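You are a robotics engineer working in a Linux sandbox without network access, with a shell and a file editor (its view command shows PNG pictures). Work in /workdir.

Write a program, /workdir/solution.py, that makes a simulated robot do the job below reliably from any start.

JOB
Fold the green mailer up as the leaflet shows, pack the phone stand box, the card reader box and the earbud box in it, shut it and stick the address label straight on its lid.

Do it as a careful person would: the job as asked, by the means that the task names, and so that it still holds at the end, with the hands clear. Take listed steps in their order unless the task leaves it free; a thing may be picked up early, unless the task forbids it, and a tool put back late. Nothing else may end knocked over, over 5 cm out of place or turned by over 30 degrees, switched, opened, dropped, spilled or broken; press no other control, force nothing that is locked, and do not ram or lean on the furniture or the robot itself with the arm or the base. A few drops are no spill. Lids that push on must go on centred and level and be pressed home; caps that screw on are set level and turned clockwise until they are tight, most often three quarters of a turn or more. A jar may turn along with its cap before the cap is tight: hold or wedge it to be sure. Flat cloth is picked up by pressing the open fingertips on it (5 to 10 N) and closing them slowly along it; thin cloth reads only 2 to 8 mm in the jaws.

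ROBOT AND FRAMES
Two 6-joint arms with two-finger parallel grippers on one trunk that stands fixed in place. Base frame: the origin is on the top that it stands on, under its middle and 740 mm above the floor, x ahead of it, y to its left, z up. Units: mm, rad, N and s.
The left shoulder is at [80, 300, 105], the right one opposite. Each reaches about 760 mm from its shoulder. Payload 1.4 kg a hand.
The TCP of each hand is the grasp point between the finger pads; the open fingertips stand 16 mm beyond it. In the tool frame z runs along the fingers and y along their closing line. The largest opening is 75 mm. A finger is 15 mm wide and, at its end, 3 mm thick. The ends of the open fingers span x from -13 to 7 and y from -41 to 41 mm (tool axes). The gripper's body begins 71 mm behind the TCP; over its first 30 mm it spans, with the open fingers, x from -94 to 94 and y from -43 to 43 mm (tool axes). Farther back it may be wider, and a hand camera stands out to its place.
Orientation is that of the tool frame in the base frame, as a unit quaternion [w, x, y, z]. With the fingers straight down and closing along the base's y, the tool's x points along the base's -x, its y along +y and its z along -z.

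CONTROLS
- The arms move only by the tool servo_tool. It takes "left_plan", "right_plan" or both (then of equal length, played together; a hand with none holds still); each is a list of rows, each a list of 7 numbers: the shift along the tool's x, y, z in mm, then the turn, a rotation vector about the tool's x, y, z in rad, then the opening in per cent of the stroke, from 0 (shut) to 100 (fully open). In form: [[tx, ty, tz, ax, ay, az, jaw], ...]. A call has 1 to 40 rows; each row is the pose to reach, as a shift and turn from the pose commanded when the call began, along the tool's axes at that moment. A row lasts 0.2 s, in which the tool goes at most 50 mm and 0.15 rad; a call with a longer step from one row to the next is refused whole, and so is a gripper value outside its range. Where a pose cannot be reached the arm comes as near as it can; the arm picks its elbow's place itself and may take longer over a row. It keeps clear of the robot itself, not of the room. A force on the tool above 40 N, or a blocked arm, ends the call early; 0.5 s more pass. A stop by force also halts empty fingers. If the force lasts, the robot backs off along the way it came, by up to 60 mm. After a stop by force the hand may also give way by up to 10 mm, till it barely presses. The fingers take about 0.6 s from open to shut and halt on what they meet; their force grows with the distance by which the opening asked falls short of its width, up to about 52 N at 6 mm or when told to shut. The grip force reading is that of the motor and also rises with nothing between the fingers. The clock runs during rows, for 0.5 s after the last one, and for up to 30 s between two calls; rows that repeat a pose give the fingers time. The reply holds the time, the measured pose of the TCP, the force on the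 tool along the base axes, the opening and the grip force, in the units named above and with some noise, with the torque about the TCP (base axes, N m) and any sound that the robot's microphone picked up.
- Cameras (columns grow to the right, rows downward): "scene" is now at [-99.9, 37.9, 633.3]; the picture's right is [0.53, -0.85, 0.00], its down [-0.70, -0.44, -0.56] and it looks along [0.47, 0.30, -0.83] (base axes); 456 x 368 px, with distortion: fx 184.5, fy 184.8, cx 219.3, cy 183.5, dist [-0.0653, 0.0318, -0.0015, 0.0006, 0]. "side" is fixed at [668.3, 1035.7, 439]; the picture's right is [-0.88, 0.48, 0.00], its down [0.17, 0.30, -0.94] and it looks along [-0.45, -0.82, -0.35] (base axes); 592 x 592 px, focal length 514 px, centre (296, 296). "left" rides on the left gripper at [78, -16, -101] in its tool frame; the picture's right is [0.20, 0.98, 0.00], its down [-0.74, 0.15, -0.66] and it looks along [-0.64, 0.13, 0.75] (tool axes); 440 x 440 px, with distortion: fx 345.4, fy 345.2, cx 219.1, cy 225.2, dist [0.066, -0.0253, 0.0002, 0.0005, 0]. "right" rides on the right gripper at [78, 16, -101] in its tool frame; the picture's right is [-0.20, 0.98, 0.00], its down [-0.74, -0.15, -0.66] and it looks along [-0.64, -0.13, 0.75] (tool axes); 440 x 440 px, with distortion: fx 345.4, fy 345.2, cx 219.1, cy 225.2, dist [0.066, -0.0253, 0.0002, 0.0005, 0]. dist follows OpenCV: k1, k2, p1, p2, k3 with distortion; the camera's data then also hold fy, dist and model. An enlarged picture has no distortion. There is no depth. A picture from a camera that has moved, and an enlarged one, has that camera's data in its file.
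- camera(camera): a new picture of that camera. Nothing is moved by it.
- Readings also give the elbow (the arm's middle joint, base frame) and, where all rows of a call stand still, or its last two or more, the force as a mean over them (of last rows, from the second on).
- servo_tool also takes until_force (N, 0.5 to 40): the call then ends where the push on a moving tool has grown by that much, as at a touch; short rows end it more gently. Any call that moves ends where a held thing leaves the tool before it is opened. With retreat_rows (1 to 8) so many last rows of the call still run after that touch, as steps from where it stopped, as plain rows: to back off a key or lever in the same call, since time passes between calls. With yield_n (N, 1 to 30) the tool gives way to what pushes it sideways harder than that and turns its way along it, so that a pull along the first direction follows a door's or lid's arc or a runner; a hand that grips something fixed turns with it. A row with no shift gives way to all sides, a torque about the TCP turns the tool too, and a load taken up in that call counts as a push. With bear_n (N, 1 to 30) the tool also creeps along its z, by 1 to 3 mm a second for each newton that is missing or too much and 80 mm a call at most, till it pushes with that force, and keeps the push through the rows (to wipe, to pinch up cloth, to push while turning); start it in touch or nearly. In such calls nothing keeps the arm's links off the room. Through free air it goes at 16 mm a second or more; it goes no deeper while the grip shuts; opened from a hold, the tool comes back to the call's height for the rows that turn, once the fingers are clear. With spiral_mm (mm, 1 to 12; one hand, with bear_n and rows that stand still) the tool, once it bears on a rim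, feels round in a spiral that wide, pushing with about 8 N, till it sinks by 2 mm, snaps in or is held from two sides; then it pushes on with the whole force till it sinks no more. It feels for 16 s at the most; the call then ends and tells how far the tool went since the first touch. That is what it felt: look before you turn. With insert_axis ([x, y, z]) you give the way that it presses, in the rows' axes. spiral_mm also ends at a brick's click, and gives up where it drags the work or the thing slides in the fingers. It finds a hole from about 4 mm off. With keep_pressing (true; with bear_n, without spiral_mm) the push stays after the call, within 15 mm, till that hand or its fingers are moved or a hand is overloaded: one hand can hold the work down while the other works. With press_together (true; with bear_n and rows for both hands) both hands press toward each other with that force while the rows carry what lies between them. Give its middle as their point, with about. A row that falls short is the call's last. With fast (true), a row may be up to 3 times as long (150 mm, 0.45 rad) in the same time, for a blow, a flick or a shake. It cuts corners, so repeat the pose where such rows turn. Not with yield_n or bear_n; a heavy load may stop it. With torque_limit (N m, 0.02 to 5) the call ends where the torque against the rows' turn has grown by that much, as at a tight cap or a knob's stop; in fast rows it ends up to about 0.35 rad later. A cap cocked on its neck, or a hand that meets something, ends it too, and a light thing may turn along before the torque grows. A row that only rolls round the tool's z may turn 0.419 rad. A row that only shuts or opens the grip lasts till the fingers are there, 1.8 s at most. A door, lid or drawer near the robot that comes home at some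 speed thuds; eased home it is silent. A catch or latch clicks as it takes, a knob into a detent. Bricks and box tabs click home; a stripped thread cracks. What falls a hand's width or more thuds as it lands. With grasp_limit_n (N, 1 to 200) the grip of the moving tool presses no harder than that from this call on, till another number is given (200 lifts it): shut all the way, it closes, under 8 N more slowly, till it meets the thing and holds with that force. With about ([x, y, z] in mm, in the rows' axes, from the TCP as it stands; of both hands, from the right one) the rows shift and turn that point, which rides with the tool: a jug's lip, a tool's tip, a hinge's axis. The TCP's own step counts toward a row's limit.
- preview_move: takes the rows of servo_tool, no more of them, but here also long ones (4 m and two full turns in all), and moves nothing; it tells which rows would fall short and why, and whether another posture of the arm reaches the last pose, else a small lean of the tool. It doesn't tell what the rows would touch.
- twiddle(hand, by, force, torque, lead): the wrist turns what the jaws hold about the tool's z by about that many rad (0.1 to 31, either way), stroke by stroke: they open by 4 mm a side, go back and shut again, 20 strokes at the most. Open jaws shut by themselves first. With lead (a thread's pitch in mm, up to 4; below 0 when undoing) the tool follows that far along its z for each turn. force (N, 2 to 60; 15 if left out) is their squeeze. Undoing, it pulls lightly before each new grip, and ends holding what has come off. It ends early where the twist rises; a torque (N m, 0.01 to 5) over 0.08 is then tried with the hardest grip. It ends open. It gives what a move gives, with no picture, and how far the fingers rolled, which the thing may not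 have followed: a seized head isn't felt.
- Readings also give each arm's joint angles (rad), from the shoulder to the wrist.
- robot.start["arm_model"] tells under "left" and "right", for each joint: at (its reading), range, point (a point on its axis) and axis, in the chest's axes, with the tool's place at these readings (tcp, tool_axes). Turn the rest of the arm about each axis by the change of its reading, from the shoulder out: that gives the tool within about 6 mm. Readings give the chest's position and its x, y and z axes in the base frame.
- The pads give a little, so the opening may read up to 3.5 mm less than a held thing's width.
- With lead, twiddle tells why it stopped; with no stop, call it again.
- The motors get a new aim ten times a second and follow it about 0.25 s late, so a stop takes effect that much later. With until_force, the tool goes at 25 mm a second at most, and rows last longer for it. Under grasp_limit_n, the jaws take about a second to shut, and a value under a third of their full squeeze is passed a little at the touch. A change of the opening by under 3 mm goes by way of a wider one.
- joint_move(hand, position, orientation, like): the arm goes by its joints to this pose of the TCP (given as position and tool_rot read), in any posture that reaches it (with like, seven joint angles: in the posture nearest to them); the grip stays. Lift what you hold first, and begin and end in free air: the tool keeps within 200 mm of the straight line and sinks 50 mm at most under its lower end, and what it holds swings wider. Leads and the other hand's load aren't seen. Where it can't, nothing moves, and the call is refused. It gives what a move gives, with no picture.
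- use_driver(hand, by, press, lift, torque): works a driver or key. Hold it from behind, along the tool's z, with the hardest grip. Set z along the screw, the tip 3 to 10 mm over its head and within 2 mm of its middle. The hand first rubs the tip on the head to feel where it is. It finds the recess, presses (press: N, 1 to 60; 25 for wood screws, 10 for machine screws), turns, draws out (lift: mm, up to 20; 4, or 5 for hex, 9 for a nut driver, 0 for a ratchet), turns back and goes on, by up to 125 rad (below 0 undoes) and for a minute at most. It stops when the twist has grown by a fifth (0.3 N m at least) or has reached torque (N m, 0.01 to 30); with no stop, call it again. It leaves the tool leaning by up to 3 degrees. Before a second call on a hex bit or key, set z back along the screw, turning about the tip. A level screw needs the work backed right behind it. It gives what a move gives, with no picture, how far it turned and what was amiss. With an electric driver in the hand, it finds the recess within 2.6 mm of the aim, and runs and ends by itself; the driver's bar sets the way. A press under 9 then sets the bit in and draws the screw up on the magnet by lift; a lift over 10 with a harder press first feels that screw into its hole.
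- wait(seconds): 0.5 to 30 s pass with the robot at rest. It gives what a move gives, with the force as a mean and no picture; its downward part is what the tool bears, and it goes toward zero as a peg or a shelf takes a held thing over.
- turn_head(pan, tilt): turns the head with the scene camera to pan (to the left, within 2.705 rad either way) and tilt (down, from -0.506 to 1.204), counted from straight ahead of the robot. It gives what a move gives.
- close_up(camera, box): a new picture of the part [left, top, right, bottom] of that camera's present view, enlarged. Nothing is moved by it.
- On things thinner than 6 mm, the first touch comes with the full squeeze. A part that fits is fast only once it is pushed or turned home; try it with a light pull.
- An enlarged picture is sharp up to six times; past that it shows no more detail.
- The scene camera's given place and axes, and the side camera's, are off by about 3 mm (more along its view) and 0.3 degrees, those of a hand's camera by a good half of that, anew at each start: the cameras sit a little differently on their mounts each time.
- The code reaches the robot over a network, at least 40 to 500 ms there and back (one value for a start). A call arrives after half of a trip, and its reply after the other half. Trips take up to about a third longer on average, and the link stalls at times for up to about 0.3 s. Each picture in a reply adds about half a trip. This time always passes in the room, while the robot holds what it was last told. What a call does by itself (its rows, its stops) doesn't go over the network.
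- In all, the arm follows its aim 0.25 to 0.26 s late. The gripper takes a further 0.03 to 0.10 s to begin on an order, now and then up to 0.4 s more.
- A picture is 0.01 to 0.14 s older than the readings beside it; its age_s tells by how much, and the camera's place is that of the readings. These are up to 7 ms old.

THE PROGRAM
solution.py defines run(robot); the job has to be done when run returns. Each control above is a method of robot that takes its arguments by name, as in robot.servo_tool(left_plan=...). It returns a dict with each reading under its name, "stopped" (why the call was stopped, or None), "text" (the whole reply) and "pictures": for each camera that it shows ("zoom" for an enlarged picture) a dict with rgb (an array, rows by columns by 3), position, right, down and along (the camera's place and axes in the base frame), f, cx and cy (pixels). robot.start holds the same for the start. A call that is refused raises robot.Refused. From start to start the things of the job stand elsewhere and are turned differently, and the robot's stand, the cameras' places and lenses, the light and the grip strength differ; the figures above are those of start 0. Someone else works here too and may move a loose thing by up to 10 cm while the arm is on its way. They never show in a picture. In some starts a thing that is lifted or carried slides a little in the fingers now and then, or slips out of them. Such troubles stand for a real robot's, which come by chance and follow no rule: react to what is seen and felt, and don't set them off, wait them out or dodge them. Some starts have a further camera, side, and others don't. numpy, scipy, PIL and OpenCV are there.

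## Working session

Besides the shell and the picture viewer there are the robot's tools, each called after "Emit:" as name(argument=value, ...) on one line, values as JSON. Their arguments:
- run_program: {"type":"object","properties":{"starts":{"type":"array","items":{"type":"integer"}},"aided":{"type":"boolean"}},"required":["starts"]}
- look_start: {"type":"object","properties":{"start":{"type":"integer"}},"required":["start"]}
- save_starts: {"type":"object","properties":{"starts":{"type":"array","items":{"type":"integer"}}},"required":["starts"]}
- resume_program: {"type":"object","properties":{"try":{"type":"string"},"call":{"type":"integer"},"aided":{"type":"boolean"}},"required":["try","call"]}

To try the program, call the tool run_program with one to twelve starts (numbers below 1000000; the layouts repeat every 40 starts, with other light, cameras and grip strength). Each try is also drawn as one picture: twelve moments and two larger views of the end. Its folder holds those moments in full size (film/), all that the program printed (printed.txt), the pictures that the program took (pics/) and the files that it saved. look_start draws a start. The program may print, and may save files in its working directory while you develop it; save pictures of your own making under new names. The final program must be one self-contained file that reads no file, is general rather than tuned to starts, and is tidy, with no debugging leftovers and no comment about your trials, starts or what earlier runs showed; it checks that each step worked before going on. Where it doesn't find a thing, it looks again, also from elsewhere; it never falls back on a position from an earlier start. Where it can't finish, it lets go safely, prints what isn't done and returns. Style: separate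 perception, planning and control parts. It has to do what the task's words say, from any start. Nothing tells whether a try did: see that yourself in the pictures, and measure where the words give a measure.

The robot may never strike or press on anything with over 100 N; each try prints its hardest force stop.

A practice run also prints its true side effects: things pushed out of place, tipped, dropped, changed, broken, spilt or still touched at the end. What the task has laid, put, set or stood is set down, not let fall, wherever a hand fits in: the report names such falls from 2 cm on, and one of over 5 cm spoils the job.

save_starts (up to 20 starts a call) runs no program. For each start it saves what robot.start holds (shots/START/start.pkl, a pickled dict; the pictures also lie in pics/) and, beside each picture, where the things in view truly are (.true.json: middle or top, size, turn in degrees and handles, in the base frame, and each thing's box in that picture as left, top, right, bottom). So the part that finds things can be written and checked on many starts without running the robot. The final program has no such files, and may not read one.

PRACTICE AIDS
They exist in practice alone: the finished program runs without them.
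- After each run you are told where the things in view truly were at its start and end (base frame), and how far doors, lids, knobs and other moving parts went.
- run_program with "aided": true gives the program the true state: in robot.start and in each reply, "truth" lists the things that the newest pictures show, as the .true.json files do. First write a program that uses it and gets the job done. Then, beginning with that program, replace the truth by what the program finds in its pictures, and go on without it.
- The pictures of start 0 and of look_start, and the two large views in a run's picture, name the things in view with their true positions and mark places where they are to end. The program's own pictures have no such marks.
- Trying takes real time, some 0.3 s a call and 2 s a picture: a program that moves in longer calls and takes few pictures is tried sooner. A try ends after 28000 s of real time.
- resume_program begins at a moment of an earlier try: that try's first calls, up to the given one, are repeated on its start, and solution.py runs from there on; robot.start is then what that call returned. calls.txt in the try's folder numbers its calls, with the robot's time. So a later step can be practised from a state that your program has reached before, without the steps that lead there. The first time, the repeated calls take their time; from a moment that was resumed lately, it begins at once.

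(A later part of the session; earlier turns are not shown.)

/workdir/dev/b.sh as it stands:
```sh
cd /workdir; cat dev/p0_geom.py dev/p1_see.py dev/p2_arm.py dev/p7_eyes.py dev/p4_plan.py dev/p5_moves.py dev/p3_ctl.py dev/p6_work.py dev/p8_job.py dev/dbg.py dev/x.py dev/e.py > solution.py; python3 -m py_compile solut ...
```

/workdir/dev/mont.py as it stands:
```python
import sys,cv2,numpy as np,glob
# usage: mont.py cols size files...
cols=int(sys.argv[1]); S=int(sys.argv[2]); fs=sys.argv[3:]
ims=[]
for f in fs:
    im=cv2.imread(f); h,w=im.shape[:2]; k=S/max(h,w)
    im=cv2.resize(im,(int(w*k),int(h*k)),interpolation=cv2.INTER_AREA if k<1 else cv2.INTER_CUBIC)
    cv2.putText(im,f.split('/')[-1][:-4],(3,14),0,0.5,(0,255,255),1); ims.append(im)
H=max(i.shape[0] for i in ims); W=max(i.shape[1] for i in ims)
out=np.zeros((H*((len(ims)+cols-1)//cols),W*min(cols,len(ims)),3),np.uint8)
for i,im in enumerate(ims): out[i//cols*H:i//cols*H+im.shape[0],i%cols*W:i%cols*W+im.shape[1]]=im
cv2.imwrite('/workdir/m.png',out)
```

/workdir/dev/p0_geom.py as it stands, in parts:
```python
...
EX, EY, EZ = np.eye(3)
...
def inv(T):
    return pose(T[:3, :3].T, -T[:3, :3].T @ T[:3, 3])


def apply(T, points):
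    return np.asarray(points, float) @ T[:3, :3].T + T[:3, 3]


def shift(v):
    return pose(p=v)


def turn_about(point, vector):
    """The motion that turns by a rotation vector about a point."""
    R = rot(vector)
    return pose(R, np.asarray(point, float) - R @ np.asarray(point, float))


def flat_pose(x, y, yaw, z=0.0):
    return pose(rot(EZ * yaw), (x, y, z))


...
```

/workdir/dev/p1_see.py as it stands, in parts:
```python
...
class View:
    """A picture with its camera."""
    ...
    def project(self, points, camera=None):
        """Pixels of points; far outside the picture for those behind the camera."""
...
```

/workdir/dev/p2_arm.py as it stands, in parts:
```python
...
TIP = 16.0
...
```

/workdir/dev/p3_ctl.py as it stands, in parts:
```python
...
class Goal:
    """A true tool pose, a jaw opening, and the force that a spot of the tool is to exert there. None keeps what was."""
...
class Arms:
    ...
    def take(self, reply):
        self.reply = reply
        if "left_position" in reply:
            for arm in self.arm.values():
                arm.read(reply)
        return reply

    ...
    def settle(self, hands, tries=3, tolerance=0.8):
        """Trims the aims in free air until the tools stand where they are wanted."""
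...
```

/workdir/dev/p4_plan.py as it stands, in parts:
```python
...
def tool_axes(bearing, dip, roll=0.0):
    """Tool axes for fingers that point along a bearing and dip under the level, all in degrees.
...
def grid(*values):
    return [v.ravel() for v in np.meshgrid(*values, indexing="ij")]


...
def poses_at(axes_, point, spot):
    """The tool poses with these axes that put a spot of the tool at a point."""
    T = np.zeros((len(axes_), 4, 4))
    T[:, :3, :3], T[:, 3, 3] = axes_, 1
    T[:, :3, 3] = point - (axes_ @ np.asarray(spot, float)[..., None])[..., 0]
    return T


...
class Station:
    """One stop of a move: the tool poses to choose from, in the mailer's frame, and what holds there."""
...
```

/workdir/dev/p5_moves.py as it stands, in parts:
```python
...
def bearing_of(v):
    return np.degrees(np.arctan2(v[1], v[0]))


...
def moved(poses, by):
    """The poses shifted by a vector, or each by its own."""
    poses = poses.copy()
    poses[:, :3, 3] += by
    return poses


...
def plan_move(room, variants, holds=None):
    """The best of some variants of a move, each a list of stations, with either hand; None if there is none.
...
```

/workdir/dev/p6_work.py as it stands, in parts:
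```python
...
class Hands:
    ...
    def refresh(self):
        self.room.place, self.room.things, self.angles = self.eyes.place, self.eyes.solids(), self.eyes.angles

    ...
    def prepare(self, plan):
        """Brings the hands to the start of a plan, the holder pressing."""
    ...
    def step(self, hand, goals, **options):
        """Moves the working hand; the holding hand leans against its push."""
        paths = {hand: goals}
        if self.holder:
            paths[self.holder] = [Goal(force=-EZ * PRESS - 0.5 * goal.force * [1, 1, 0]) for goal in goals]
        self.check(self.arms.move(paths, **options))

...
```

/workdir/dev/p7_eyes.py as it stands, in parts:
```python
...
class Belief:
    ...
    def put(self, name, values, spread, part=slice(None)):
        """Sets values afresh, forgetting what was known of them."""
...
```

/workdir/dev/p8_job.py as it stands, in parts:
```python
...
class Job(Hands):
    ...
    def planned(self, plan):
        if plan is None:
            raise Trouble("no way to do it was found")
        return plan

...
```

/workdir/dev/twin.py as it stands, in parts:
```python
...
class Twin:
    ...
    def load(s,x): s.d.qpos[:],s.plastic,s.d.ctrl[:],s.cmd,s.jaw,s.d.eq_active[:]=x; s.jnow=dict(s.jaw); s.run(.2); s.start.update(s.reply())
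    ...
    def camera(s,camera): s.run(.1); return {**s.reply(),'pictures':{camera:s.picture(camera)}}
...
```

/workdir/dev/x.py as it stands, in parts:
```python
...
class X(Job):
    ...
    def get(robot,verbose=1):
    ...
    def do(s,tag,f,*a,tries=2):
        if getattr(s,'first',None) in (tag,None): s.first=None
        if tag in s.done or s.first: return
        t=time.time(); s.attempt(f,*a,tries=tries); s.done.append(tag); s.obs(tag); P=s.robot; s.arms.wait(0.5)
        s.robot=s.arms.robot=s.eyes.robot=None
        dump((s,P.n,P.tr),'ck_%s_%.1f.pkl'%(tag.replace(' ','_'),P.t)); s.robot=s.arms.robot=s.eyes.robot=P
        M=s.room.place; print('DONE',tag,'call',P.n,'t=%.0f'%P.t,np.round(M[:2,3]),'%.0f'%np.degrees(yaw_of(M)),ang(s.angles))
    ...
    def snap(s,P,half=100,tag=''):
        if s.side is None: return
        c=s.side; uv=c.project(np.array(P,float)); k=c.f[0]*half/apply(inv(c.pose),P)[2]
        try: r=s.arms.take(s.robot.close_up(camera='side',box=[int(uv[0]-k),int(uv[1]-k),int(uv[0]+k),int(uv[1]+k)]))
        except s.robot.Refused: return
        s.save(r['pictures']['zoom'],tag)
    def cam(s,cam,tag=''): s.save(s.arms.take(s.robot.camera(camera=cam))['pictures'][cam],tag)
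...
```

View /workdir/m1.png

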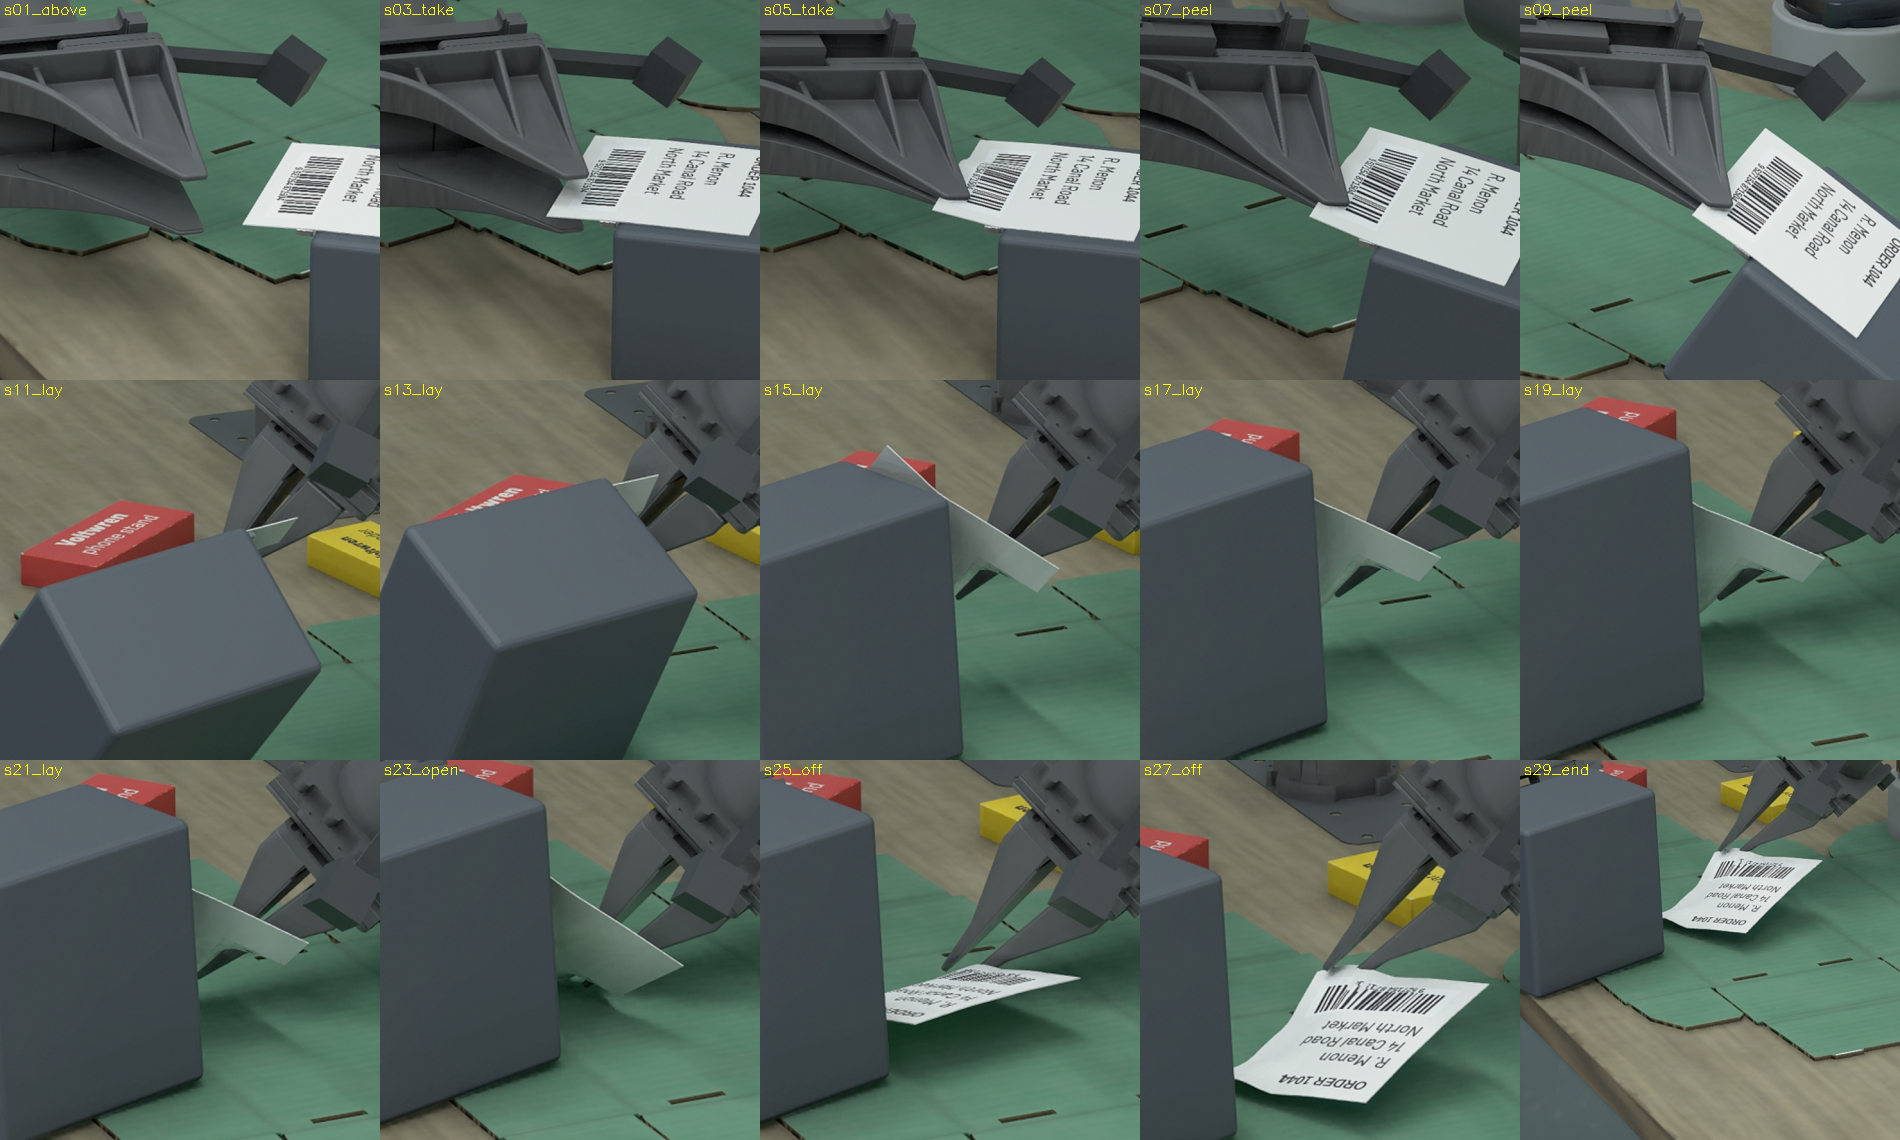

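View /workdir/m.png

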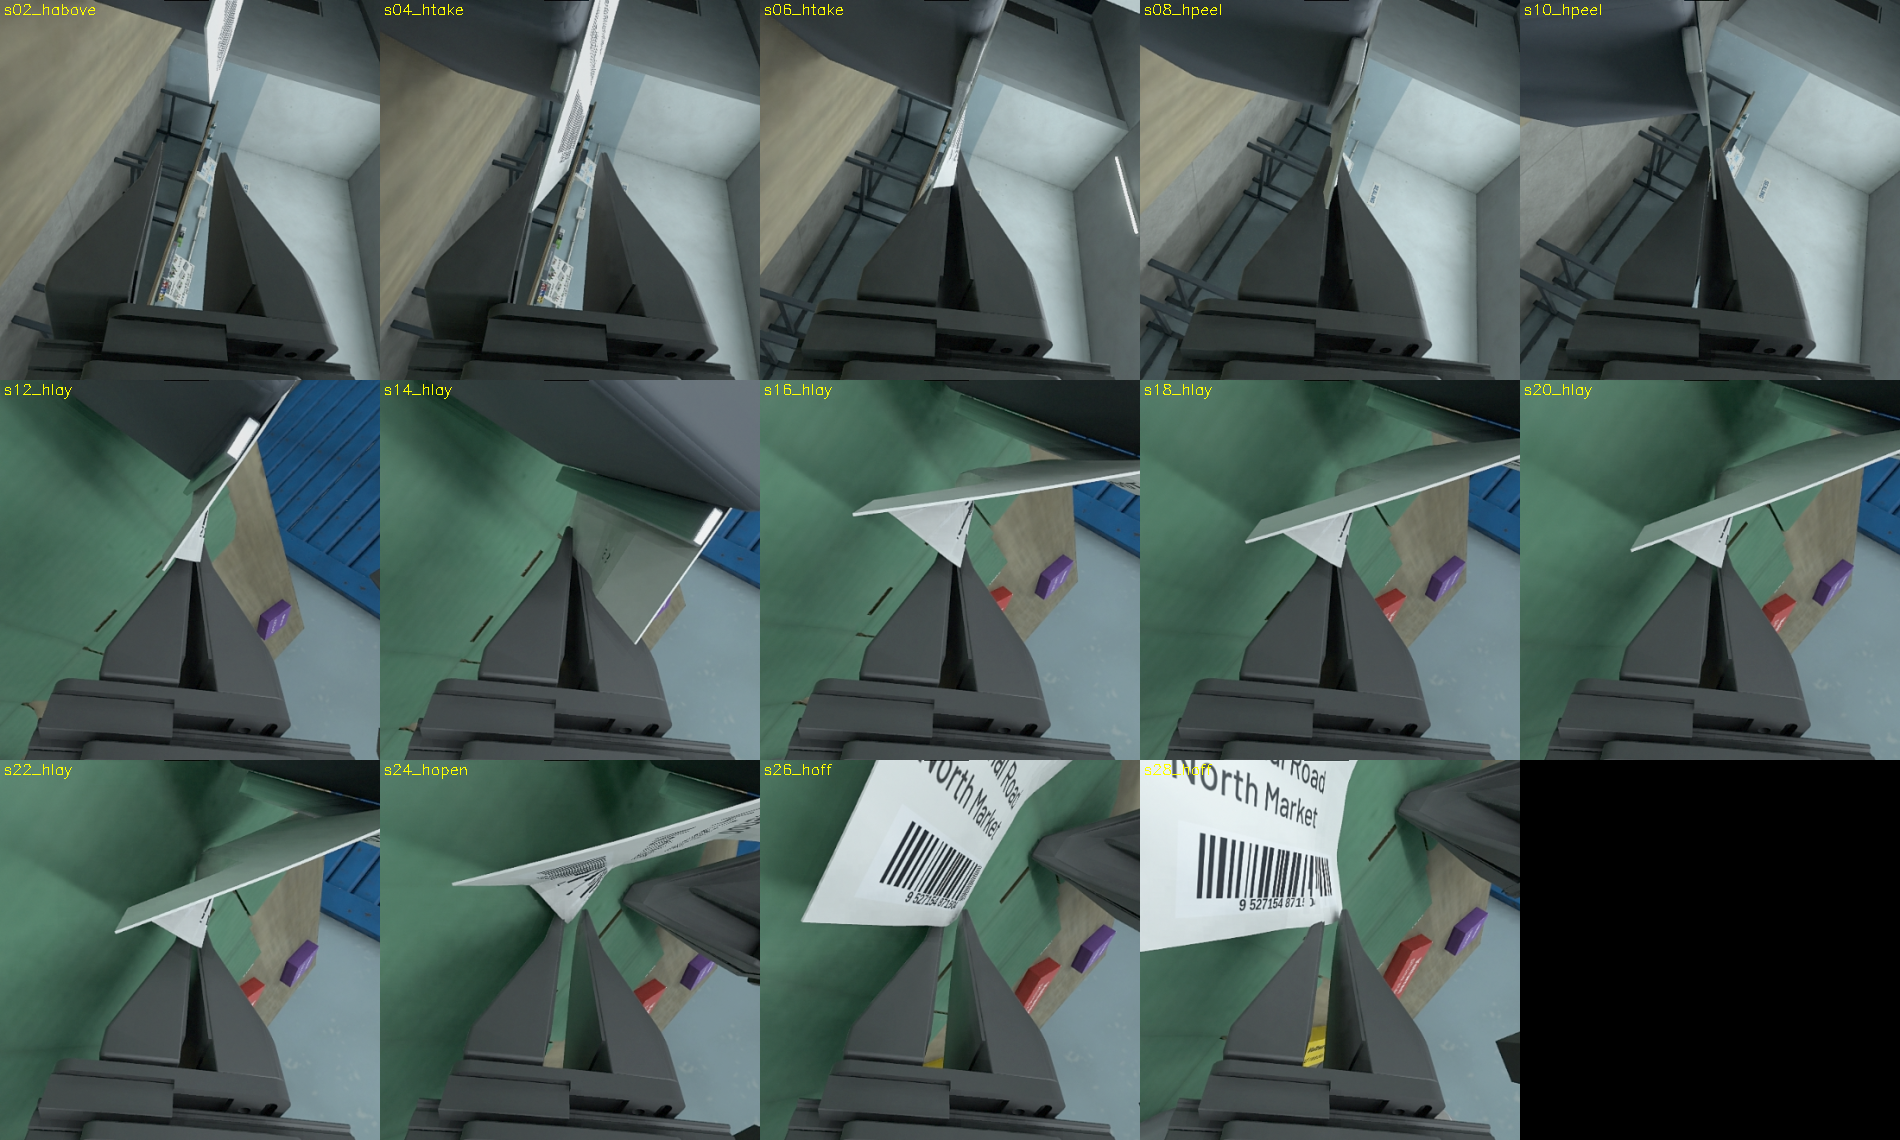

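```bash
cd /workdir; ls runs/050_start18/pics | head -8; grep -n "LABEL\|FEEDER" dev/p0_geom.py dev/p1_see.py dev/p7_eyes.py dev/p4_plan.py; grep -n "def finger_points" -B14 -A32 dev/p4_plan.py dev/p2_arm.py | cut -d- -f3- | head -70; cat dev/lib2.py | head -30
```

```text
053_zoom.json
053_zoom.png
054_left.json
054_left.png
057_zoom.json
057_zoom.png
058_left.json
058_left.png
dev/p7_eyes.py:9:FEEDER, LEAFLET = (120, 118, 75), (420, 195, 270)
dev/p7_eyes.py:10:LABEL = BoxShape("white", (100, 92, 0.2), FEEDER[2])
dev/p7_eyes.py:11:LABEL_AHEAD = 37.0  # how far the label's middle lies from the feeder's, along the label's y
dev/p7_eyes.py:12:SHAPES = {"mailer": CARD_SHAPE, "label": LABEL, **ITEMS}
dev/p7_eyes.py:119:    label = patch(LABEL, LABEL.poses([*xy, yaw])["box"])
dev/p7_eyes.py:124:    bodies = [patch(BoxShape(None, FEEDER), flat_pose(*xy, a) @ shift(-LABEL_AHEAD * EY)) & ~label for a in yaws]
dev/p7_eyes.py:257:            if shape is LABEL and feeder_side(view, xy, best_yaw(view, shape, xy))[1] < 0.5:
dev/p7_eyes.py:264:            self.belief.put(name, [*xy, feeder_side(close, xy, yaw)[0] if shape is LABEL else yaw], [12, 12, 0.2])
dev/p7_eyes.py:265:            if self.fit(close, name, rough=shape is not LABEL):
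dev/p7_eyes.py:309:            found["feeder"] = Box(place @ shift(-LABEL_AHEAD * EY), FEEDER)
dev/p7_eyes.py:310:            found["label"] = Box(place @ shift((LABEL.foot - 2) * EZ), (*LABEL.size[:2], 4))


# ----------------------------------------------------------------------------
# The arms' model. Joint vectors and poses may be stacked along leading axes.
# ----------------------------------------------------------------------------

JOINTS = [0, 1, 3, 4, 5, 6]
TIP = 16.0
FULL = 75.0
STIFFNESS = np.array([250, 450, 450, 25, 25, 20.0])  # N m for each rad that a joint is held off its aim
# Sections of a finger, from its tip back: z, least x, thickness.
FINGER = np.array([(TIP, -5, 3), (-5, -24, 7), (-30, -46, 16), (-42, -61, 21), (-54, -94, 25), (-66, -94, 25)])


dev/p2_arm.py:15:def finger_points(opening, side):
    """Corner points of one finger in the tool frame, section by section."""
    return np.array([[(x, side * (opening / 2 + t), z) for x in (back, 7) for t in (0, thick)] for z, back, thick in FINGER])


class Kinematics:
    """The chain as the readings give it, and the errors by which the true arm departs from it."""

    UPPER, FORE, CRANK, WRIST, HAND, ASIDE = 264.0, 245.0, 60.0, 74.0, 166.2, 44.0
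    # Spread of: joint offsets, sag per N m, play with the last turn, play with gravity, camera shift and turn,
    # base shift and tilt, and of what is left over, which holds only near one posture.
    SPREAD = np.concatenate([[.013, .013, .016, .045, .03, .045], [1e-5, .002, .002, .012, .015, .01], [.002] * 6,
                             [1e-5, 1e-5, 1e-5, .005, .004, .006], [1.5] * 3, [.003] * 3, [2] * 3, [.008, .012], [.0015] * 3, [.003] * 3])
    LOCAL = slice(35, None)

    def __init__(self, model, chest):
        self.rest = np.array(model["at"])[JOINTS]
        self.low, self.high = np.array(model["range"])[JOINTS].T
        self.base = np.array([*(np.array(model["point"][0]) + chest)[:2], model["point"][1][2] + chest[2]])
        self.side = np.sign(self.base[1])
        self.adopt(np.zeros(len(self.SPREAD)))

    def adopt(self, errors):
        self.errors, self.frame = errors, self.frame_for(errors)

    def frame_for(self, errors):
        """How the whole arm is displaced: so that the joints' offsets leave the tool about where it is read at rest."""
        ends = self.as_read(self.rest + np.outer((0, 1), errors[:6]))[:, :3, 3]
        return shift(errors[30:33] + ends[0] - ends[1]) @ turn_about(self.base, [*errors[33:35], 0])

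    def chain(self, q):
        """The true tool's pose, and each joint's place and axis."""
        T, places, turns = self.plain_chain(q)
import sys,os; os.environ['OPENBLAS_NUM_THREADS']='1'; sys.path.insert(0,'/workdir/dev')
for _f in ('p0_geom','p1_see','p2_arm','p4_plan','p5_moves','p3_ctl','p7_eyes','p6_work','p8_job','dbg','x'): exec(compile(open(f'/workdir/dev/{_f}.py').read(),_f,'exec'))
def things(s):
    T={}
    for f in glob.glob(f'/workdir/shots/{s%40}/pics/*.true.json'):
        for t in json.load(open(f))['things']: T[t['name'].replace('green mailer ','')]=t
    return T
def mailer(T):
    m=T['green mailer']; y=np.radians(m['yaw']); c=np.array(m['centre'][:2]); best=None
    for k in range(4):
        M=flat_pose(*c,y+k*np.pi/2); e=0
        for n,p in PANELS.items():
            if n in TN and TN[n] in T: e+=np.linalg.norm(apply(M,[*p.outline.mean(0),0])[:2]-T[TN[n]]['centre'][:2])
        if 'inside' in T: e+=np.linalg.norm(apply(M,[-4,0,0])[:2]-T['inside']['top'][:2])
        if best is None or e<best[0]: best=e,M
    return best[1]
class FR:
    def __init__(s,n): s.start=pickle.load(open(f'/workdir/shots/{n}/start.pkl','rb'))
ST=pickle.load(open('/workdir/shots/23/start.pkl','rb'))
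KINS={h:Kinematics(ST['arm_model'][h],np.array(ST['chest position'])) for h in HANDS}
_s=open('/workdir/dev/lib.py').read(); exec(_s[_s.index('def bdr'):])
def room_of(s):
    T=things(s); th={n:Box(flat_pose(*T[n]['centre'][:2],np.radians(T[n]['yaw'])),sp.size) for n,sp in ITEMS.items() if n in T}
    if 'label feeder' in T: th['feeder']=Box(flat_pose(*T['label feeder']['centre'][:2],np.radians(T['label feeder']['yaw'])),FEEDER)
    return Room(KINS,mailer(T),th)
```

```bash
cd /workdir; cat > dev/t47.py <<'E'
from lib2 import *
D='/workdir/runs/050_start18/pics/'
L=flat_pose(263,490,np.radians(51-180))
out=[]
for f,box in (('053_zoom',(.55,.3,1,.75)),('057_zoom',(.4,.3,.85,.75))):
    j=json.load(open(D+f+'.json')); im=cv2.imread(D+f+'.png'); j['rgb']=im[:,:,::-1].copy()
    v=View(j); im=(255*(im/255.)**.6).astype(np.uint8); h=im.shape[0]; k=900/((box[2]-box[0])*h)
    im=cv2.resize(im[int(box[1]*h):int(box[3]*h),int(box[0]*h):int(box[2]*h)],(900,900),interpolation=cv2.INTER_CUBIC)
    for p in [(x,y,z) for x in(-50,50) for y in(46,) for z in(75,)]+[(-50,y,71) for y in(22,26,30,34)]+[(-60,22,z) for z in(60,70)]:
        uv=(v.project(apply(L,p))-np.array([int(box[0]*h),int(box[1]*h)]))*k
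        cv2.circle(im,tuple(uv.astype(int)),3,(0,0,255),-1)
    out.append(im)
cv2.imwrite('/workdir/m.png',np.hstack(out))
E
cd dev; python3 t47.py; cd ..; python3 dev/mont.py 3 620 runs/050_start18/s04_htake.png runs/050_start18/s14_hlay.png runs/050_start18/s12_hlay.png; cp m.png m1.png; cd dev; python3 t47.py
```

```text
(no output)
```

View /workdir/m.png

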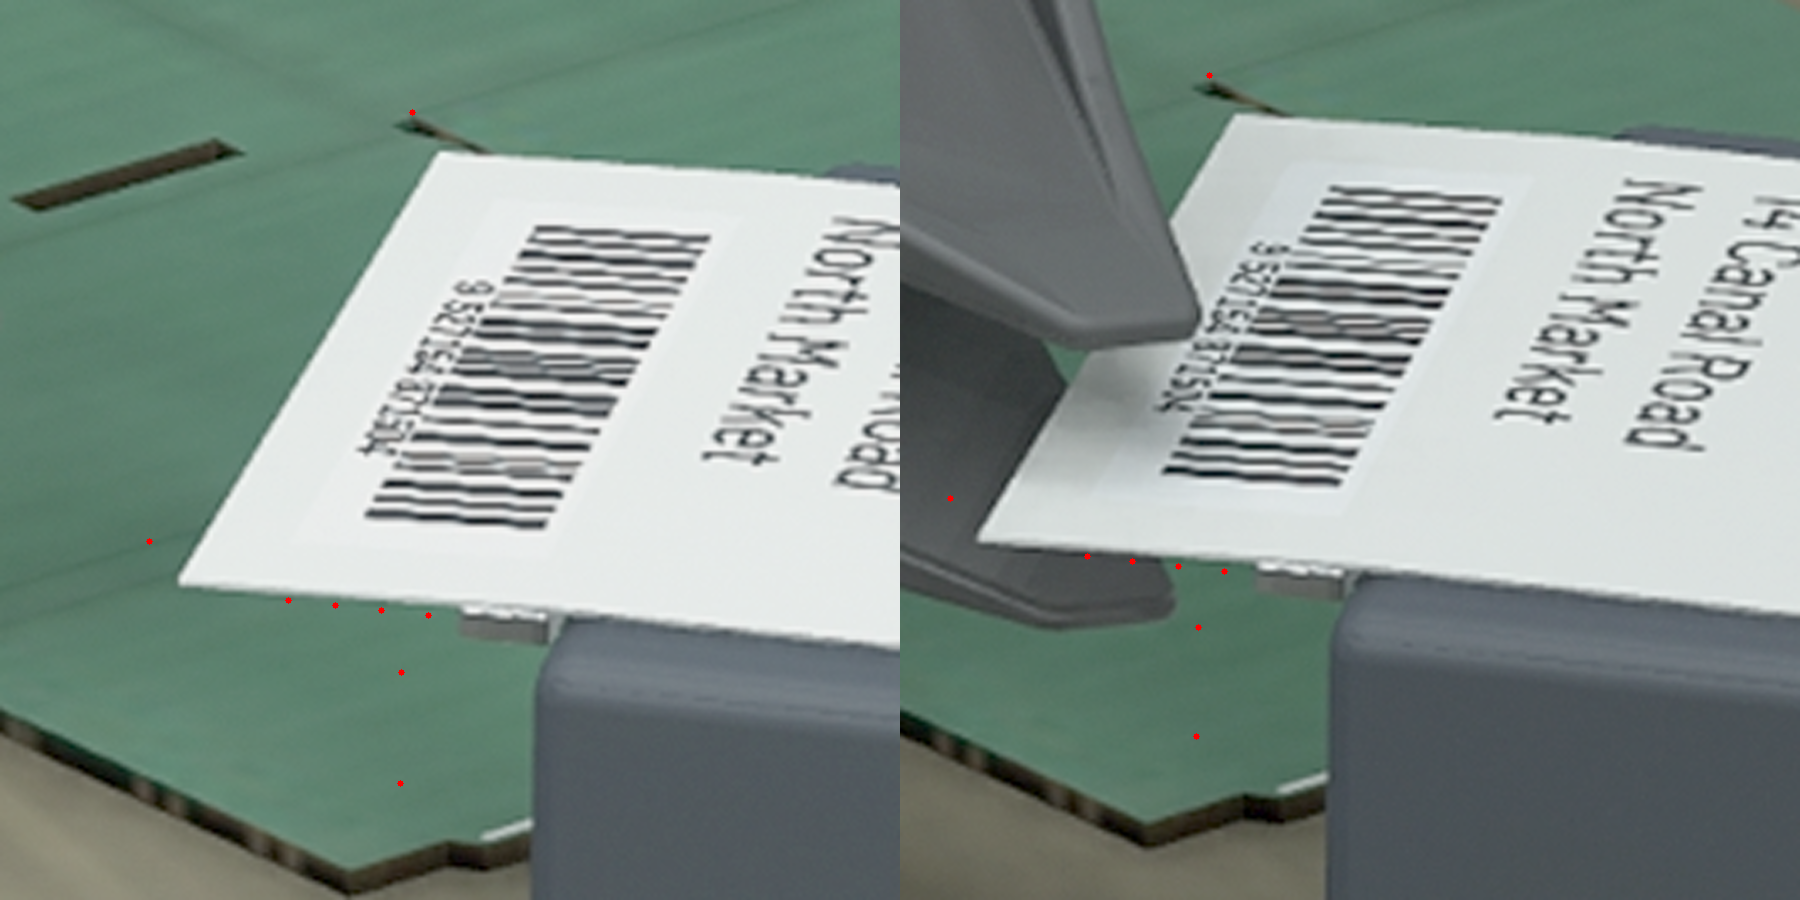

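```bash
cd /workdir/runs/050_start18; python3 ../../dev/mont.py 3 600 s07_peel.png s09_peel.png s15_lay.png s06_htake.png s08_hpeel.png s10_hpeel.png s12_hlay.png s14_hlay.png s27_off.png; sed -n 39,200p calls.txt | cut -c1-150 | head -70
```

```text
39 76.6 s servo_tool
40 84.0 s servo_tool
41 84.0 s close_up
42 84.3 s camera
43 85.1 s servo_tool
44 86.5 s servo_tool
45 86.6 s close_up
46 86.8 s camera
47 88.6 s servo_tool
48 88.7 s close_up
49 88.8 s camera
50 92.1 s servo_tool
51 92.1 s close_up
52 92.3 s camera
53 94.3 s servo_tool
54 94.4 s close_up
55 94.5 s camera
56 101.9 s servo_tool
57 102.0 s close_up
58 102.1 s camera
59 104.2 s servo_tool
60 104.4 s close_up
61 104.5 s camera
62 106.0 s servo_tool
63 106.0 s close_up
64 106.2 s camera
65 107.4 s servo_tool
66 107.5 s close_up
67 107.6 s camera
68 108.9 s servo_tool
69 109.0 s close_up
70 109.1 s camera
71 110.4 s servo_tool
72 110.4 s close_up
73 110.6 s camera
74 113.7 s servo_tool
75 115.7 s servo_tool
76 116.7 s servo_tool
77 118.0 s servo_tool
78 118.2 s close_up
79 118.4 s camera
80 120.2 s servo_tool
81 120.3 s close_up
82 120.4 s camera
83 122.4 s servo_tool
84 122.5 s close_up
85 122.6 s camera
86 123.7 s servo_tool
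87 123.7 s close_up
```

View /workdir/m.png

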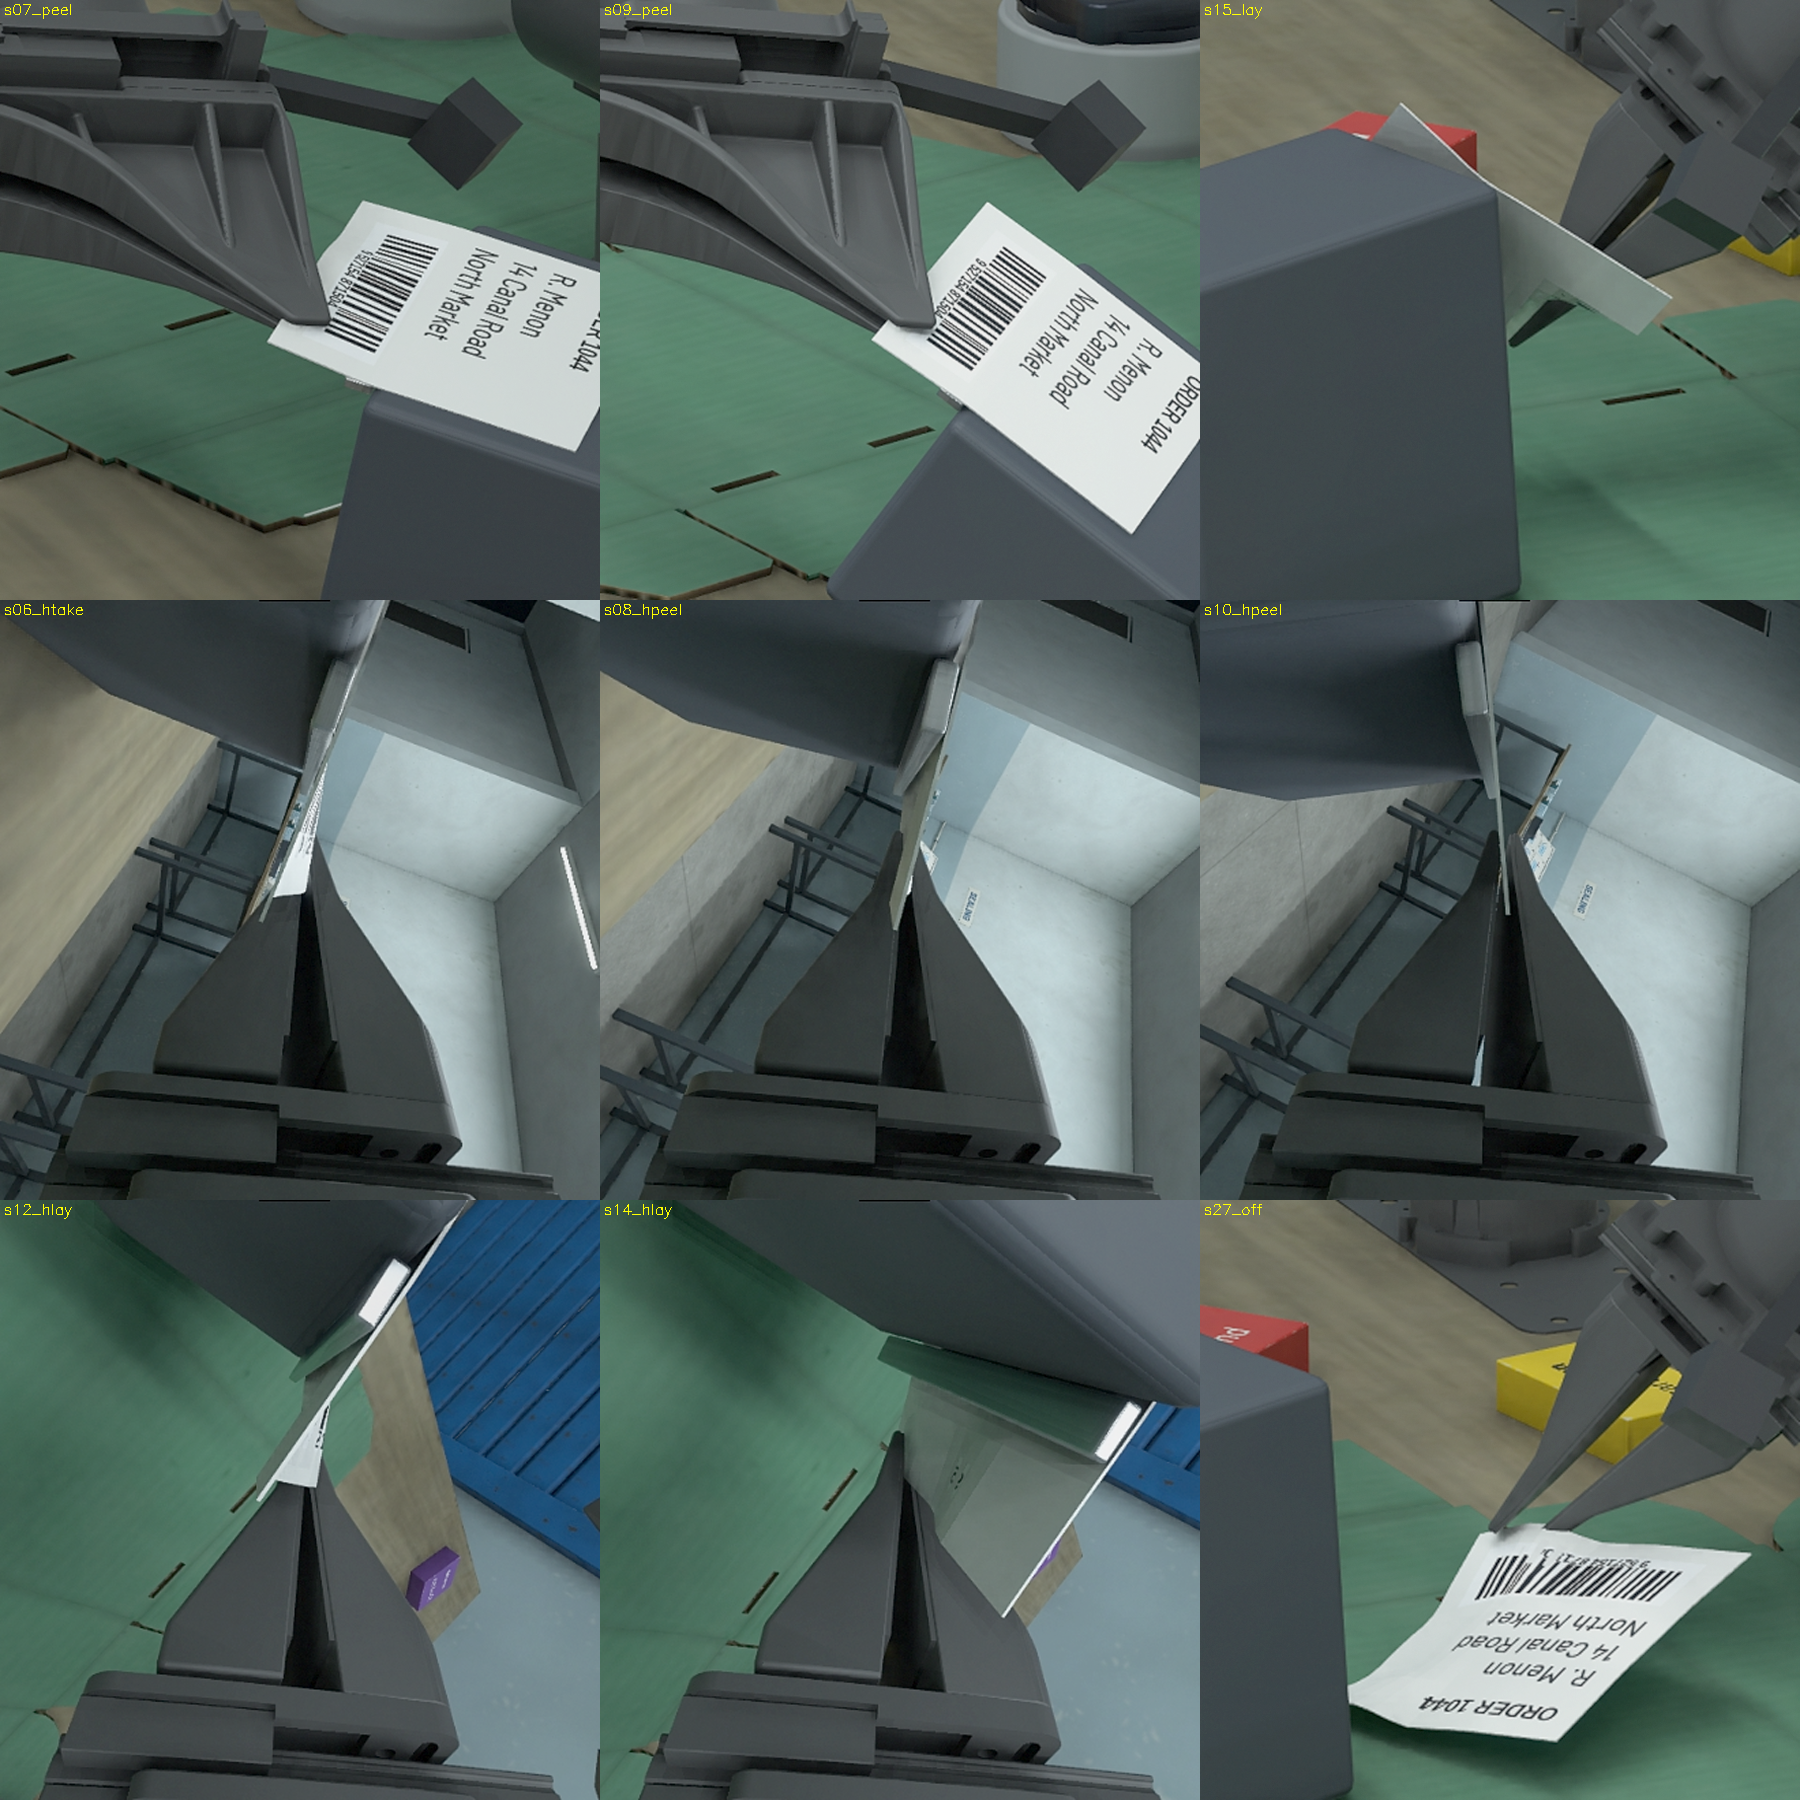

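```bash
cd /workdir; cat dev/p3_ctl.py
```

```text
# ----------------------------------------------------------------------------
# Control, part 1: moving the arms
# ----------------------------------------------------------------------------

LAG = np.array([0.7, 3.0, 1.5, 10, 9.5, 8]) * 1e-3  # by how much friction keeps each turning joint behind its aim
NO_FORCE = np.zeros(3)


class Trouble(Exception):
    """A step did not work."""


def read_pose(reply, hand):
    w, x, y, z = reply[hand + "_tool_rot"]
    return pose(Rotation.from_quat([x, y, z, w]).as_matrix(), reply[hand + "_position"])


class Goal:
    """A true tool pose, a jaw opening, and the force that a spot of the tool is to exert there. None keeps what was."""

    def __init__(self, pose=None, opening=None, force=NO_FORCE, spot=(0, 0, TIP)):
        self.pose, self.opening, self.force, self.spot = pose, opening, force, spot


class Arm:
    """What is known of one arm: its readings, and the aim that it was last given."""

    def __init__(self, hand, start):
        self.hand = hand
        self.kin = Kinematics(start["arm_model"][hand], np.array(start["chest position"]))
        self.heading = np.zeros(6)
        self.q = self.kin.rest.copy()
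        self.read(start)
        self.aim_here()
        self.jaw = min(self.opening, FULL)
        self.mount = inv(self.read_pose) @ View(start["pictures"][hand]).pose

    def read(self, reply):
        q = np.array(reply[self.hand + "_joint angles"])[JOINTS]
        self.heading = np.clip(self.heading + (q - self.q) / 0.004, -1, 1)
        self.q, self.read_pose = q, read_pose(reply, self.hand)
        self.opening = reply[self.hand + "_gripper_width"]
        self.grip = reply[self.hand + "_finger_force"]
        self.force = np.array(reply[self.hand + "_force"])

    def aim_here(self):
        self.q_aim, self.sent = self.q.copy(), self.read_pose
        self.trim, self.drive, self.give = np.zeros((3, 6))

    @property
    def true_q(self):
        return self.q + self.kin.departure(self.q, self.heading)

    @property
    def pose(self):
        """Where the tool truly is."""
        return self.kin.forward(self.true_q)

    @property
    def aim(self):
        return self.kin.true_pose(self.q_aim)

    @property
    def tip(self):
        return apply(self.pose, (0, 0, TIP))

    def camera(self, q, heading, errors):
        """Where the hand's camera is at some readings, if the arm errs so."""
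        tool = self.kin.frame_for(errors) @ self.kin.as_read(q + self.kin.departure(q, heading, errors))
        return tool @ self.mount @ pose(rot(errors[27:30]), errors[24:27])

    def softness(self, spot):
        """The matrix that turns a force at a spot of the tool into the mm that it gives."""
        levers = self.kin.levers(self.q, spot)
        return levers.T @ (levers / STIFFNESS[:, None]) / 1000


class Arms:
    """Moves both arms along paths of true tool poses."""

    def __init__(self, robot):
        self.robot = robot
        self.arm = {hand: Arm(hand, robot.start) for hand in HANDS}
        self.reply = robot.start

    def __getitem__(self, hand):
        return self.arm[hand]

    def take(self, reply):
        self.reply = reply
        if "left_position" in reply:
            for arm in self.arm.values():
                arm.read(reply)
        return reply

    def wait(self, seconds):
        self.take(self.robot.wait(seconds=seconds))

    def move(self, paths, step=30.0, turn=0.12, hold=0, **options):
        """Runs paths {hand: [Goal, ...]} side by side in straight pieces. Returns None, or why the move ended early."""
        stops = {}
        for hand, path in paths.items():
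            arm = self.arm[hand]
            stops[hand] = [(arm.aim, arm.give, arm.jaw)]
            for goal in path:
                T, _, jaw = stops[hand][-1]
                T = T if goal.pose is None else goal.pose
                give = arm.kin.yielding(arm.kin.inverse(T), goal.force, goal.spot)
                stops[hand].append((T, give, jaw if goal.opening is None else goal.opening))
        rows = {hand: [] for hand in paths}
        for i in range(1, max(len(s) for s in stops.values())):
            ends = {hand: (s[min(i, len(s)) - 1], s[min(i, len(s) - 1)]) for hand, s in stops.items()}
            gaps = [gap(a[0], b[0]) for a, b in ends.values()]
            count = max(1, *(int(np.ceil(max(d / step, a / turn) - 1e-3)) for d, a in gaps))
            for hand, (a, b) in ends.items():
                for t in np.arange(1, count + 1) / count:
                    q = self.arm[hand].kin.inverse(blend(a[0], b[0], t))
                    rows[hand].append((q, a[1] + (b[1] - a[1]) * t, a[2] + (b[2] - a[2]) * t))
        return self.play({hand: r + r[-1:] * hold for hand, r in rows.items()}, **options)

    def play(self, rows, **options):
        """Runs rows {hand: [(joint readings, the joints' give, opening), ...]} of equal length."""
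        rows = self.within_limits(rows, 2.8 if options.get("fast") else 1)
        for first in range(0, len(next(iter(rows.values()))), 40):
            plans, last = {}, {}
            for hand, all_rows in rows.items():
                arm, plans[hand + "_plan"] = self.arm[hand], []
                for q, give, jaw in all_rows[first:first + 40]:
                    arm.drive = np.clip(arm.drive + (q - arm.q_aim) / 0.003, -1, 1)
                    arm.trim = arm.trim * np.exp(-np.abs(q - arm.q_aim).max())
                    arm.q_aim, arm.give, arm.jaw = q, give, jaw
                    T = arm.kin.as_read(np.clip(q + give + arm.trim + LAG * arm.drive, arm.kin.low, arm.kin.high))
                    D = inv(arm.sent) @ T
                    plans[hand + "_plan"].append([*map(float, D[:3, 3]), *map(float, rotvec(D[:3, :3])),
                                                  float(np.clip(100 * jaw / FULL, 0, 100))])
                    last[hand] = T
            reply = self.take(self.robot.servo_tool(**plans, **options))
            short = [line for line in reply["text"].splitlines() if "out of reach" in line or "short by" in line]
            for hand in rows:
                arm = self.arm[hand]
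                arm.sent = last[hand]
                if reply["stopped"] or any(line.startswith(hand) for line in short):
                    arm.aim_here()
            if reply["stopped"] or short:
                return reply["stopped"] or short[0]
        return None

    def within_limits(self, rows, pace):
        """The same rows, with more put in wherever a step would be too long."""
        def fill(a, b):
            share = 0
            for hand in rows:
                ends = np.array([a[hand][0] + a[hand][1], b[hand][0] + b[hand][1]])
                distance, angle = gap(*self.arm[hand].kin.forward(ends))
                share = max(share, distance / 38 / pace, angle / 0.105 / pace, np.abs(ends[0] - ends[1]).max() / 0.2 / pace)
            if share <= 1:
                return [b]
            count = int(np.ceil(share))
            parts = [{h: tuple(u + (v - u) * i / count for u, v in zip(a[h], b[h])) for h in rows} for i in range(count + 1)]
            return [row for pair in zip(parts, parts[1:]) for row in fill(*pair)]

        done = [{hand: (self.arm[hand].q_aim, self.arm[hand].give, self.arm[hand].jaw) for hand in rows}]
        for row in zip(*rows.values()):
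            done += fill(done[-1], dict(zip(rows, row)))
        return {hand: [row[hand] for row in done[1:]] for hand in rows}

    def settle(self, hands, tries=3, tolerance=0.8):
        """Trims the aims in free air until the tools stand where they are wanted."""
        for _ in range(tries):
            off = [self.arm[h] for h in hands if np.linalg.norm(self.arm[h].tip - apply(self.arm[h].aim, (0, 0, TIP))) > tolerance]
            if not off:
                break
            for arm in off:
                arm.trim = np.clip(arm.trim + 0.7 * (arm.q_aim - arm.q), -0.03, 0.03)
            self.play({arm.hand: [(arm.q_aim, arm.give, arm.jaw)] * 2 for arm in off})
```

```bash
cd /workdir; cat > dev/e.py <<'E'
def main(robot):
    c=X.get(robot,1)
    c.do('survey',c.survey)
    room=c.room; R=c.robot; t=R.tr.get('address label')
    c.eyes.belief.put('label',[*t['centre'][:2],c.eyes.belief['label'][2]],[1,1,.01]); c.refresh()
    place=flat_pose(*c.eyes.belief['label']); L=place@shift(75*EZ); src=inv(room.place)@L
    bearing,flip,x=grid(np.arange(-90,91,10),(90,-90),(-34,-17,0,17,34))
    taken=src@poses_at(tool_axes(bearing-90,0*x,flip),np.c_[x,0*x+35,0*x],(1,0,TIP))
    V=lambda side:[[Station(moved(taken,35*src[:3,1]),26.,{},bias=(bearing/60)**2+(x/20)**2,tag='above'),Station(taken,26.,{},grip=('label',),keep=True,tag='take'),Station(moved(taken,50*src[:3,1]+20*EZ),26.,{},keep=True,tag='out')]]
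    plan=c.planned(plan_move(room,V)); h=plan.hand; a=c.arms[h]
    T=room.place@plan.stations[1].pose; G=inv(place)@T; print('grip',np.round(apply(G,(1,0,TIP))),'b%.0f'%(bearing_of(G[:3,2])+90))
    def tell(tag,pic=False):
        if pic: c.snap(apply(L,(0,20,0)),80,tag)
        else: c.arms.take(R.camera(camera='side'))
        t=R.tr['address label']; f=R.tr['label feeder']; B=inv(L); l,fc=apply(B,t['centre']),apply(B,f['centre'])
        print(tag,'tip',np.round(apply(B,a.tip),1),'w%.1f'%a.opening,'F',np.round(B[:3,:3]@a.force),'label',np.round(l),t['yaw'],t['tilt'],t['foot_top_z'],'feeder',np.round(fc),f['yaw'],f.get('tilt'))
        return np.linalg.norm(l-fc-[0,37,37])>6,np.linalg.norm(fc-[0,-37,-37])
    c.prepare(plan); c.arms.settle([h]); c.step(h,[Goal(T)],step=10); c.arms.settle([h]); tell('open',1)
    c.step(h,[Goal(opening=0)],hold=3,grasp_limit_n=200); tell('shut',1)
    P=lambda D:L@D@inv(L)@T
    tests={'out':lambda s:shift(6*s*EY),'down':lambda s:turn_about((0,22,0),-EX*np.radians(8*s)),'up':lambda s:turn_about((0,-46,0),EX*np.radians(2*s)),'twist':lambda s:turn_about((0,0,0),EZ*np.radians(4*s))}
    for n,f in tests.items():
        for s in range(1,9):
            c.step(h,[Goal(P(f(s)))],step=4,hold=2); free,m=tell('%s%d'%(n,s),s%3==0)
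            if free or m>10: break
        if free: break
        c.step(h,[Goal(P(f(k))) for k in range(s,-1,-1)],step=6,hold=1); tell('back')
    if free:
        c.step(h,[Goal(shift(40*EZ)@a.aim)],step=6,hold=1); tell('lift',1)
        c.step(h,[Goal(shift(40*L[:3,1])@a.aim)],step=6,hold=1); tell('away',1); c.cam(h,'h')
E
sh dev/b.sh
```

```text
(no output)
```

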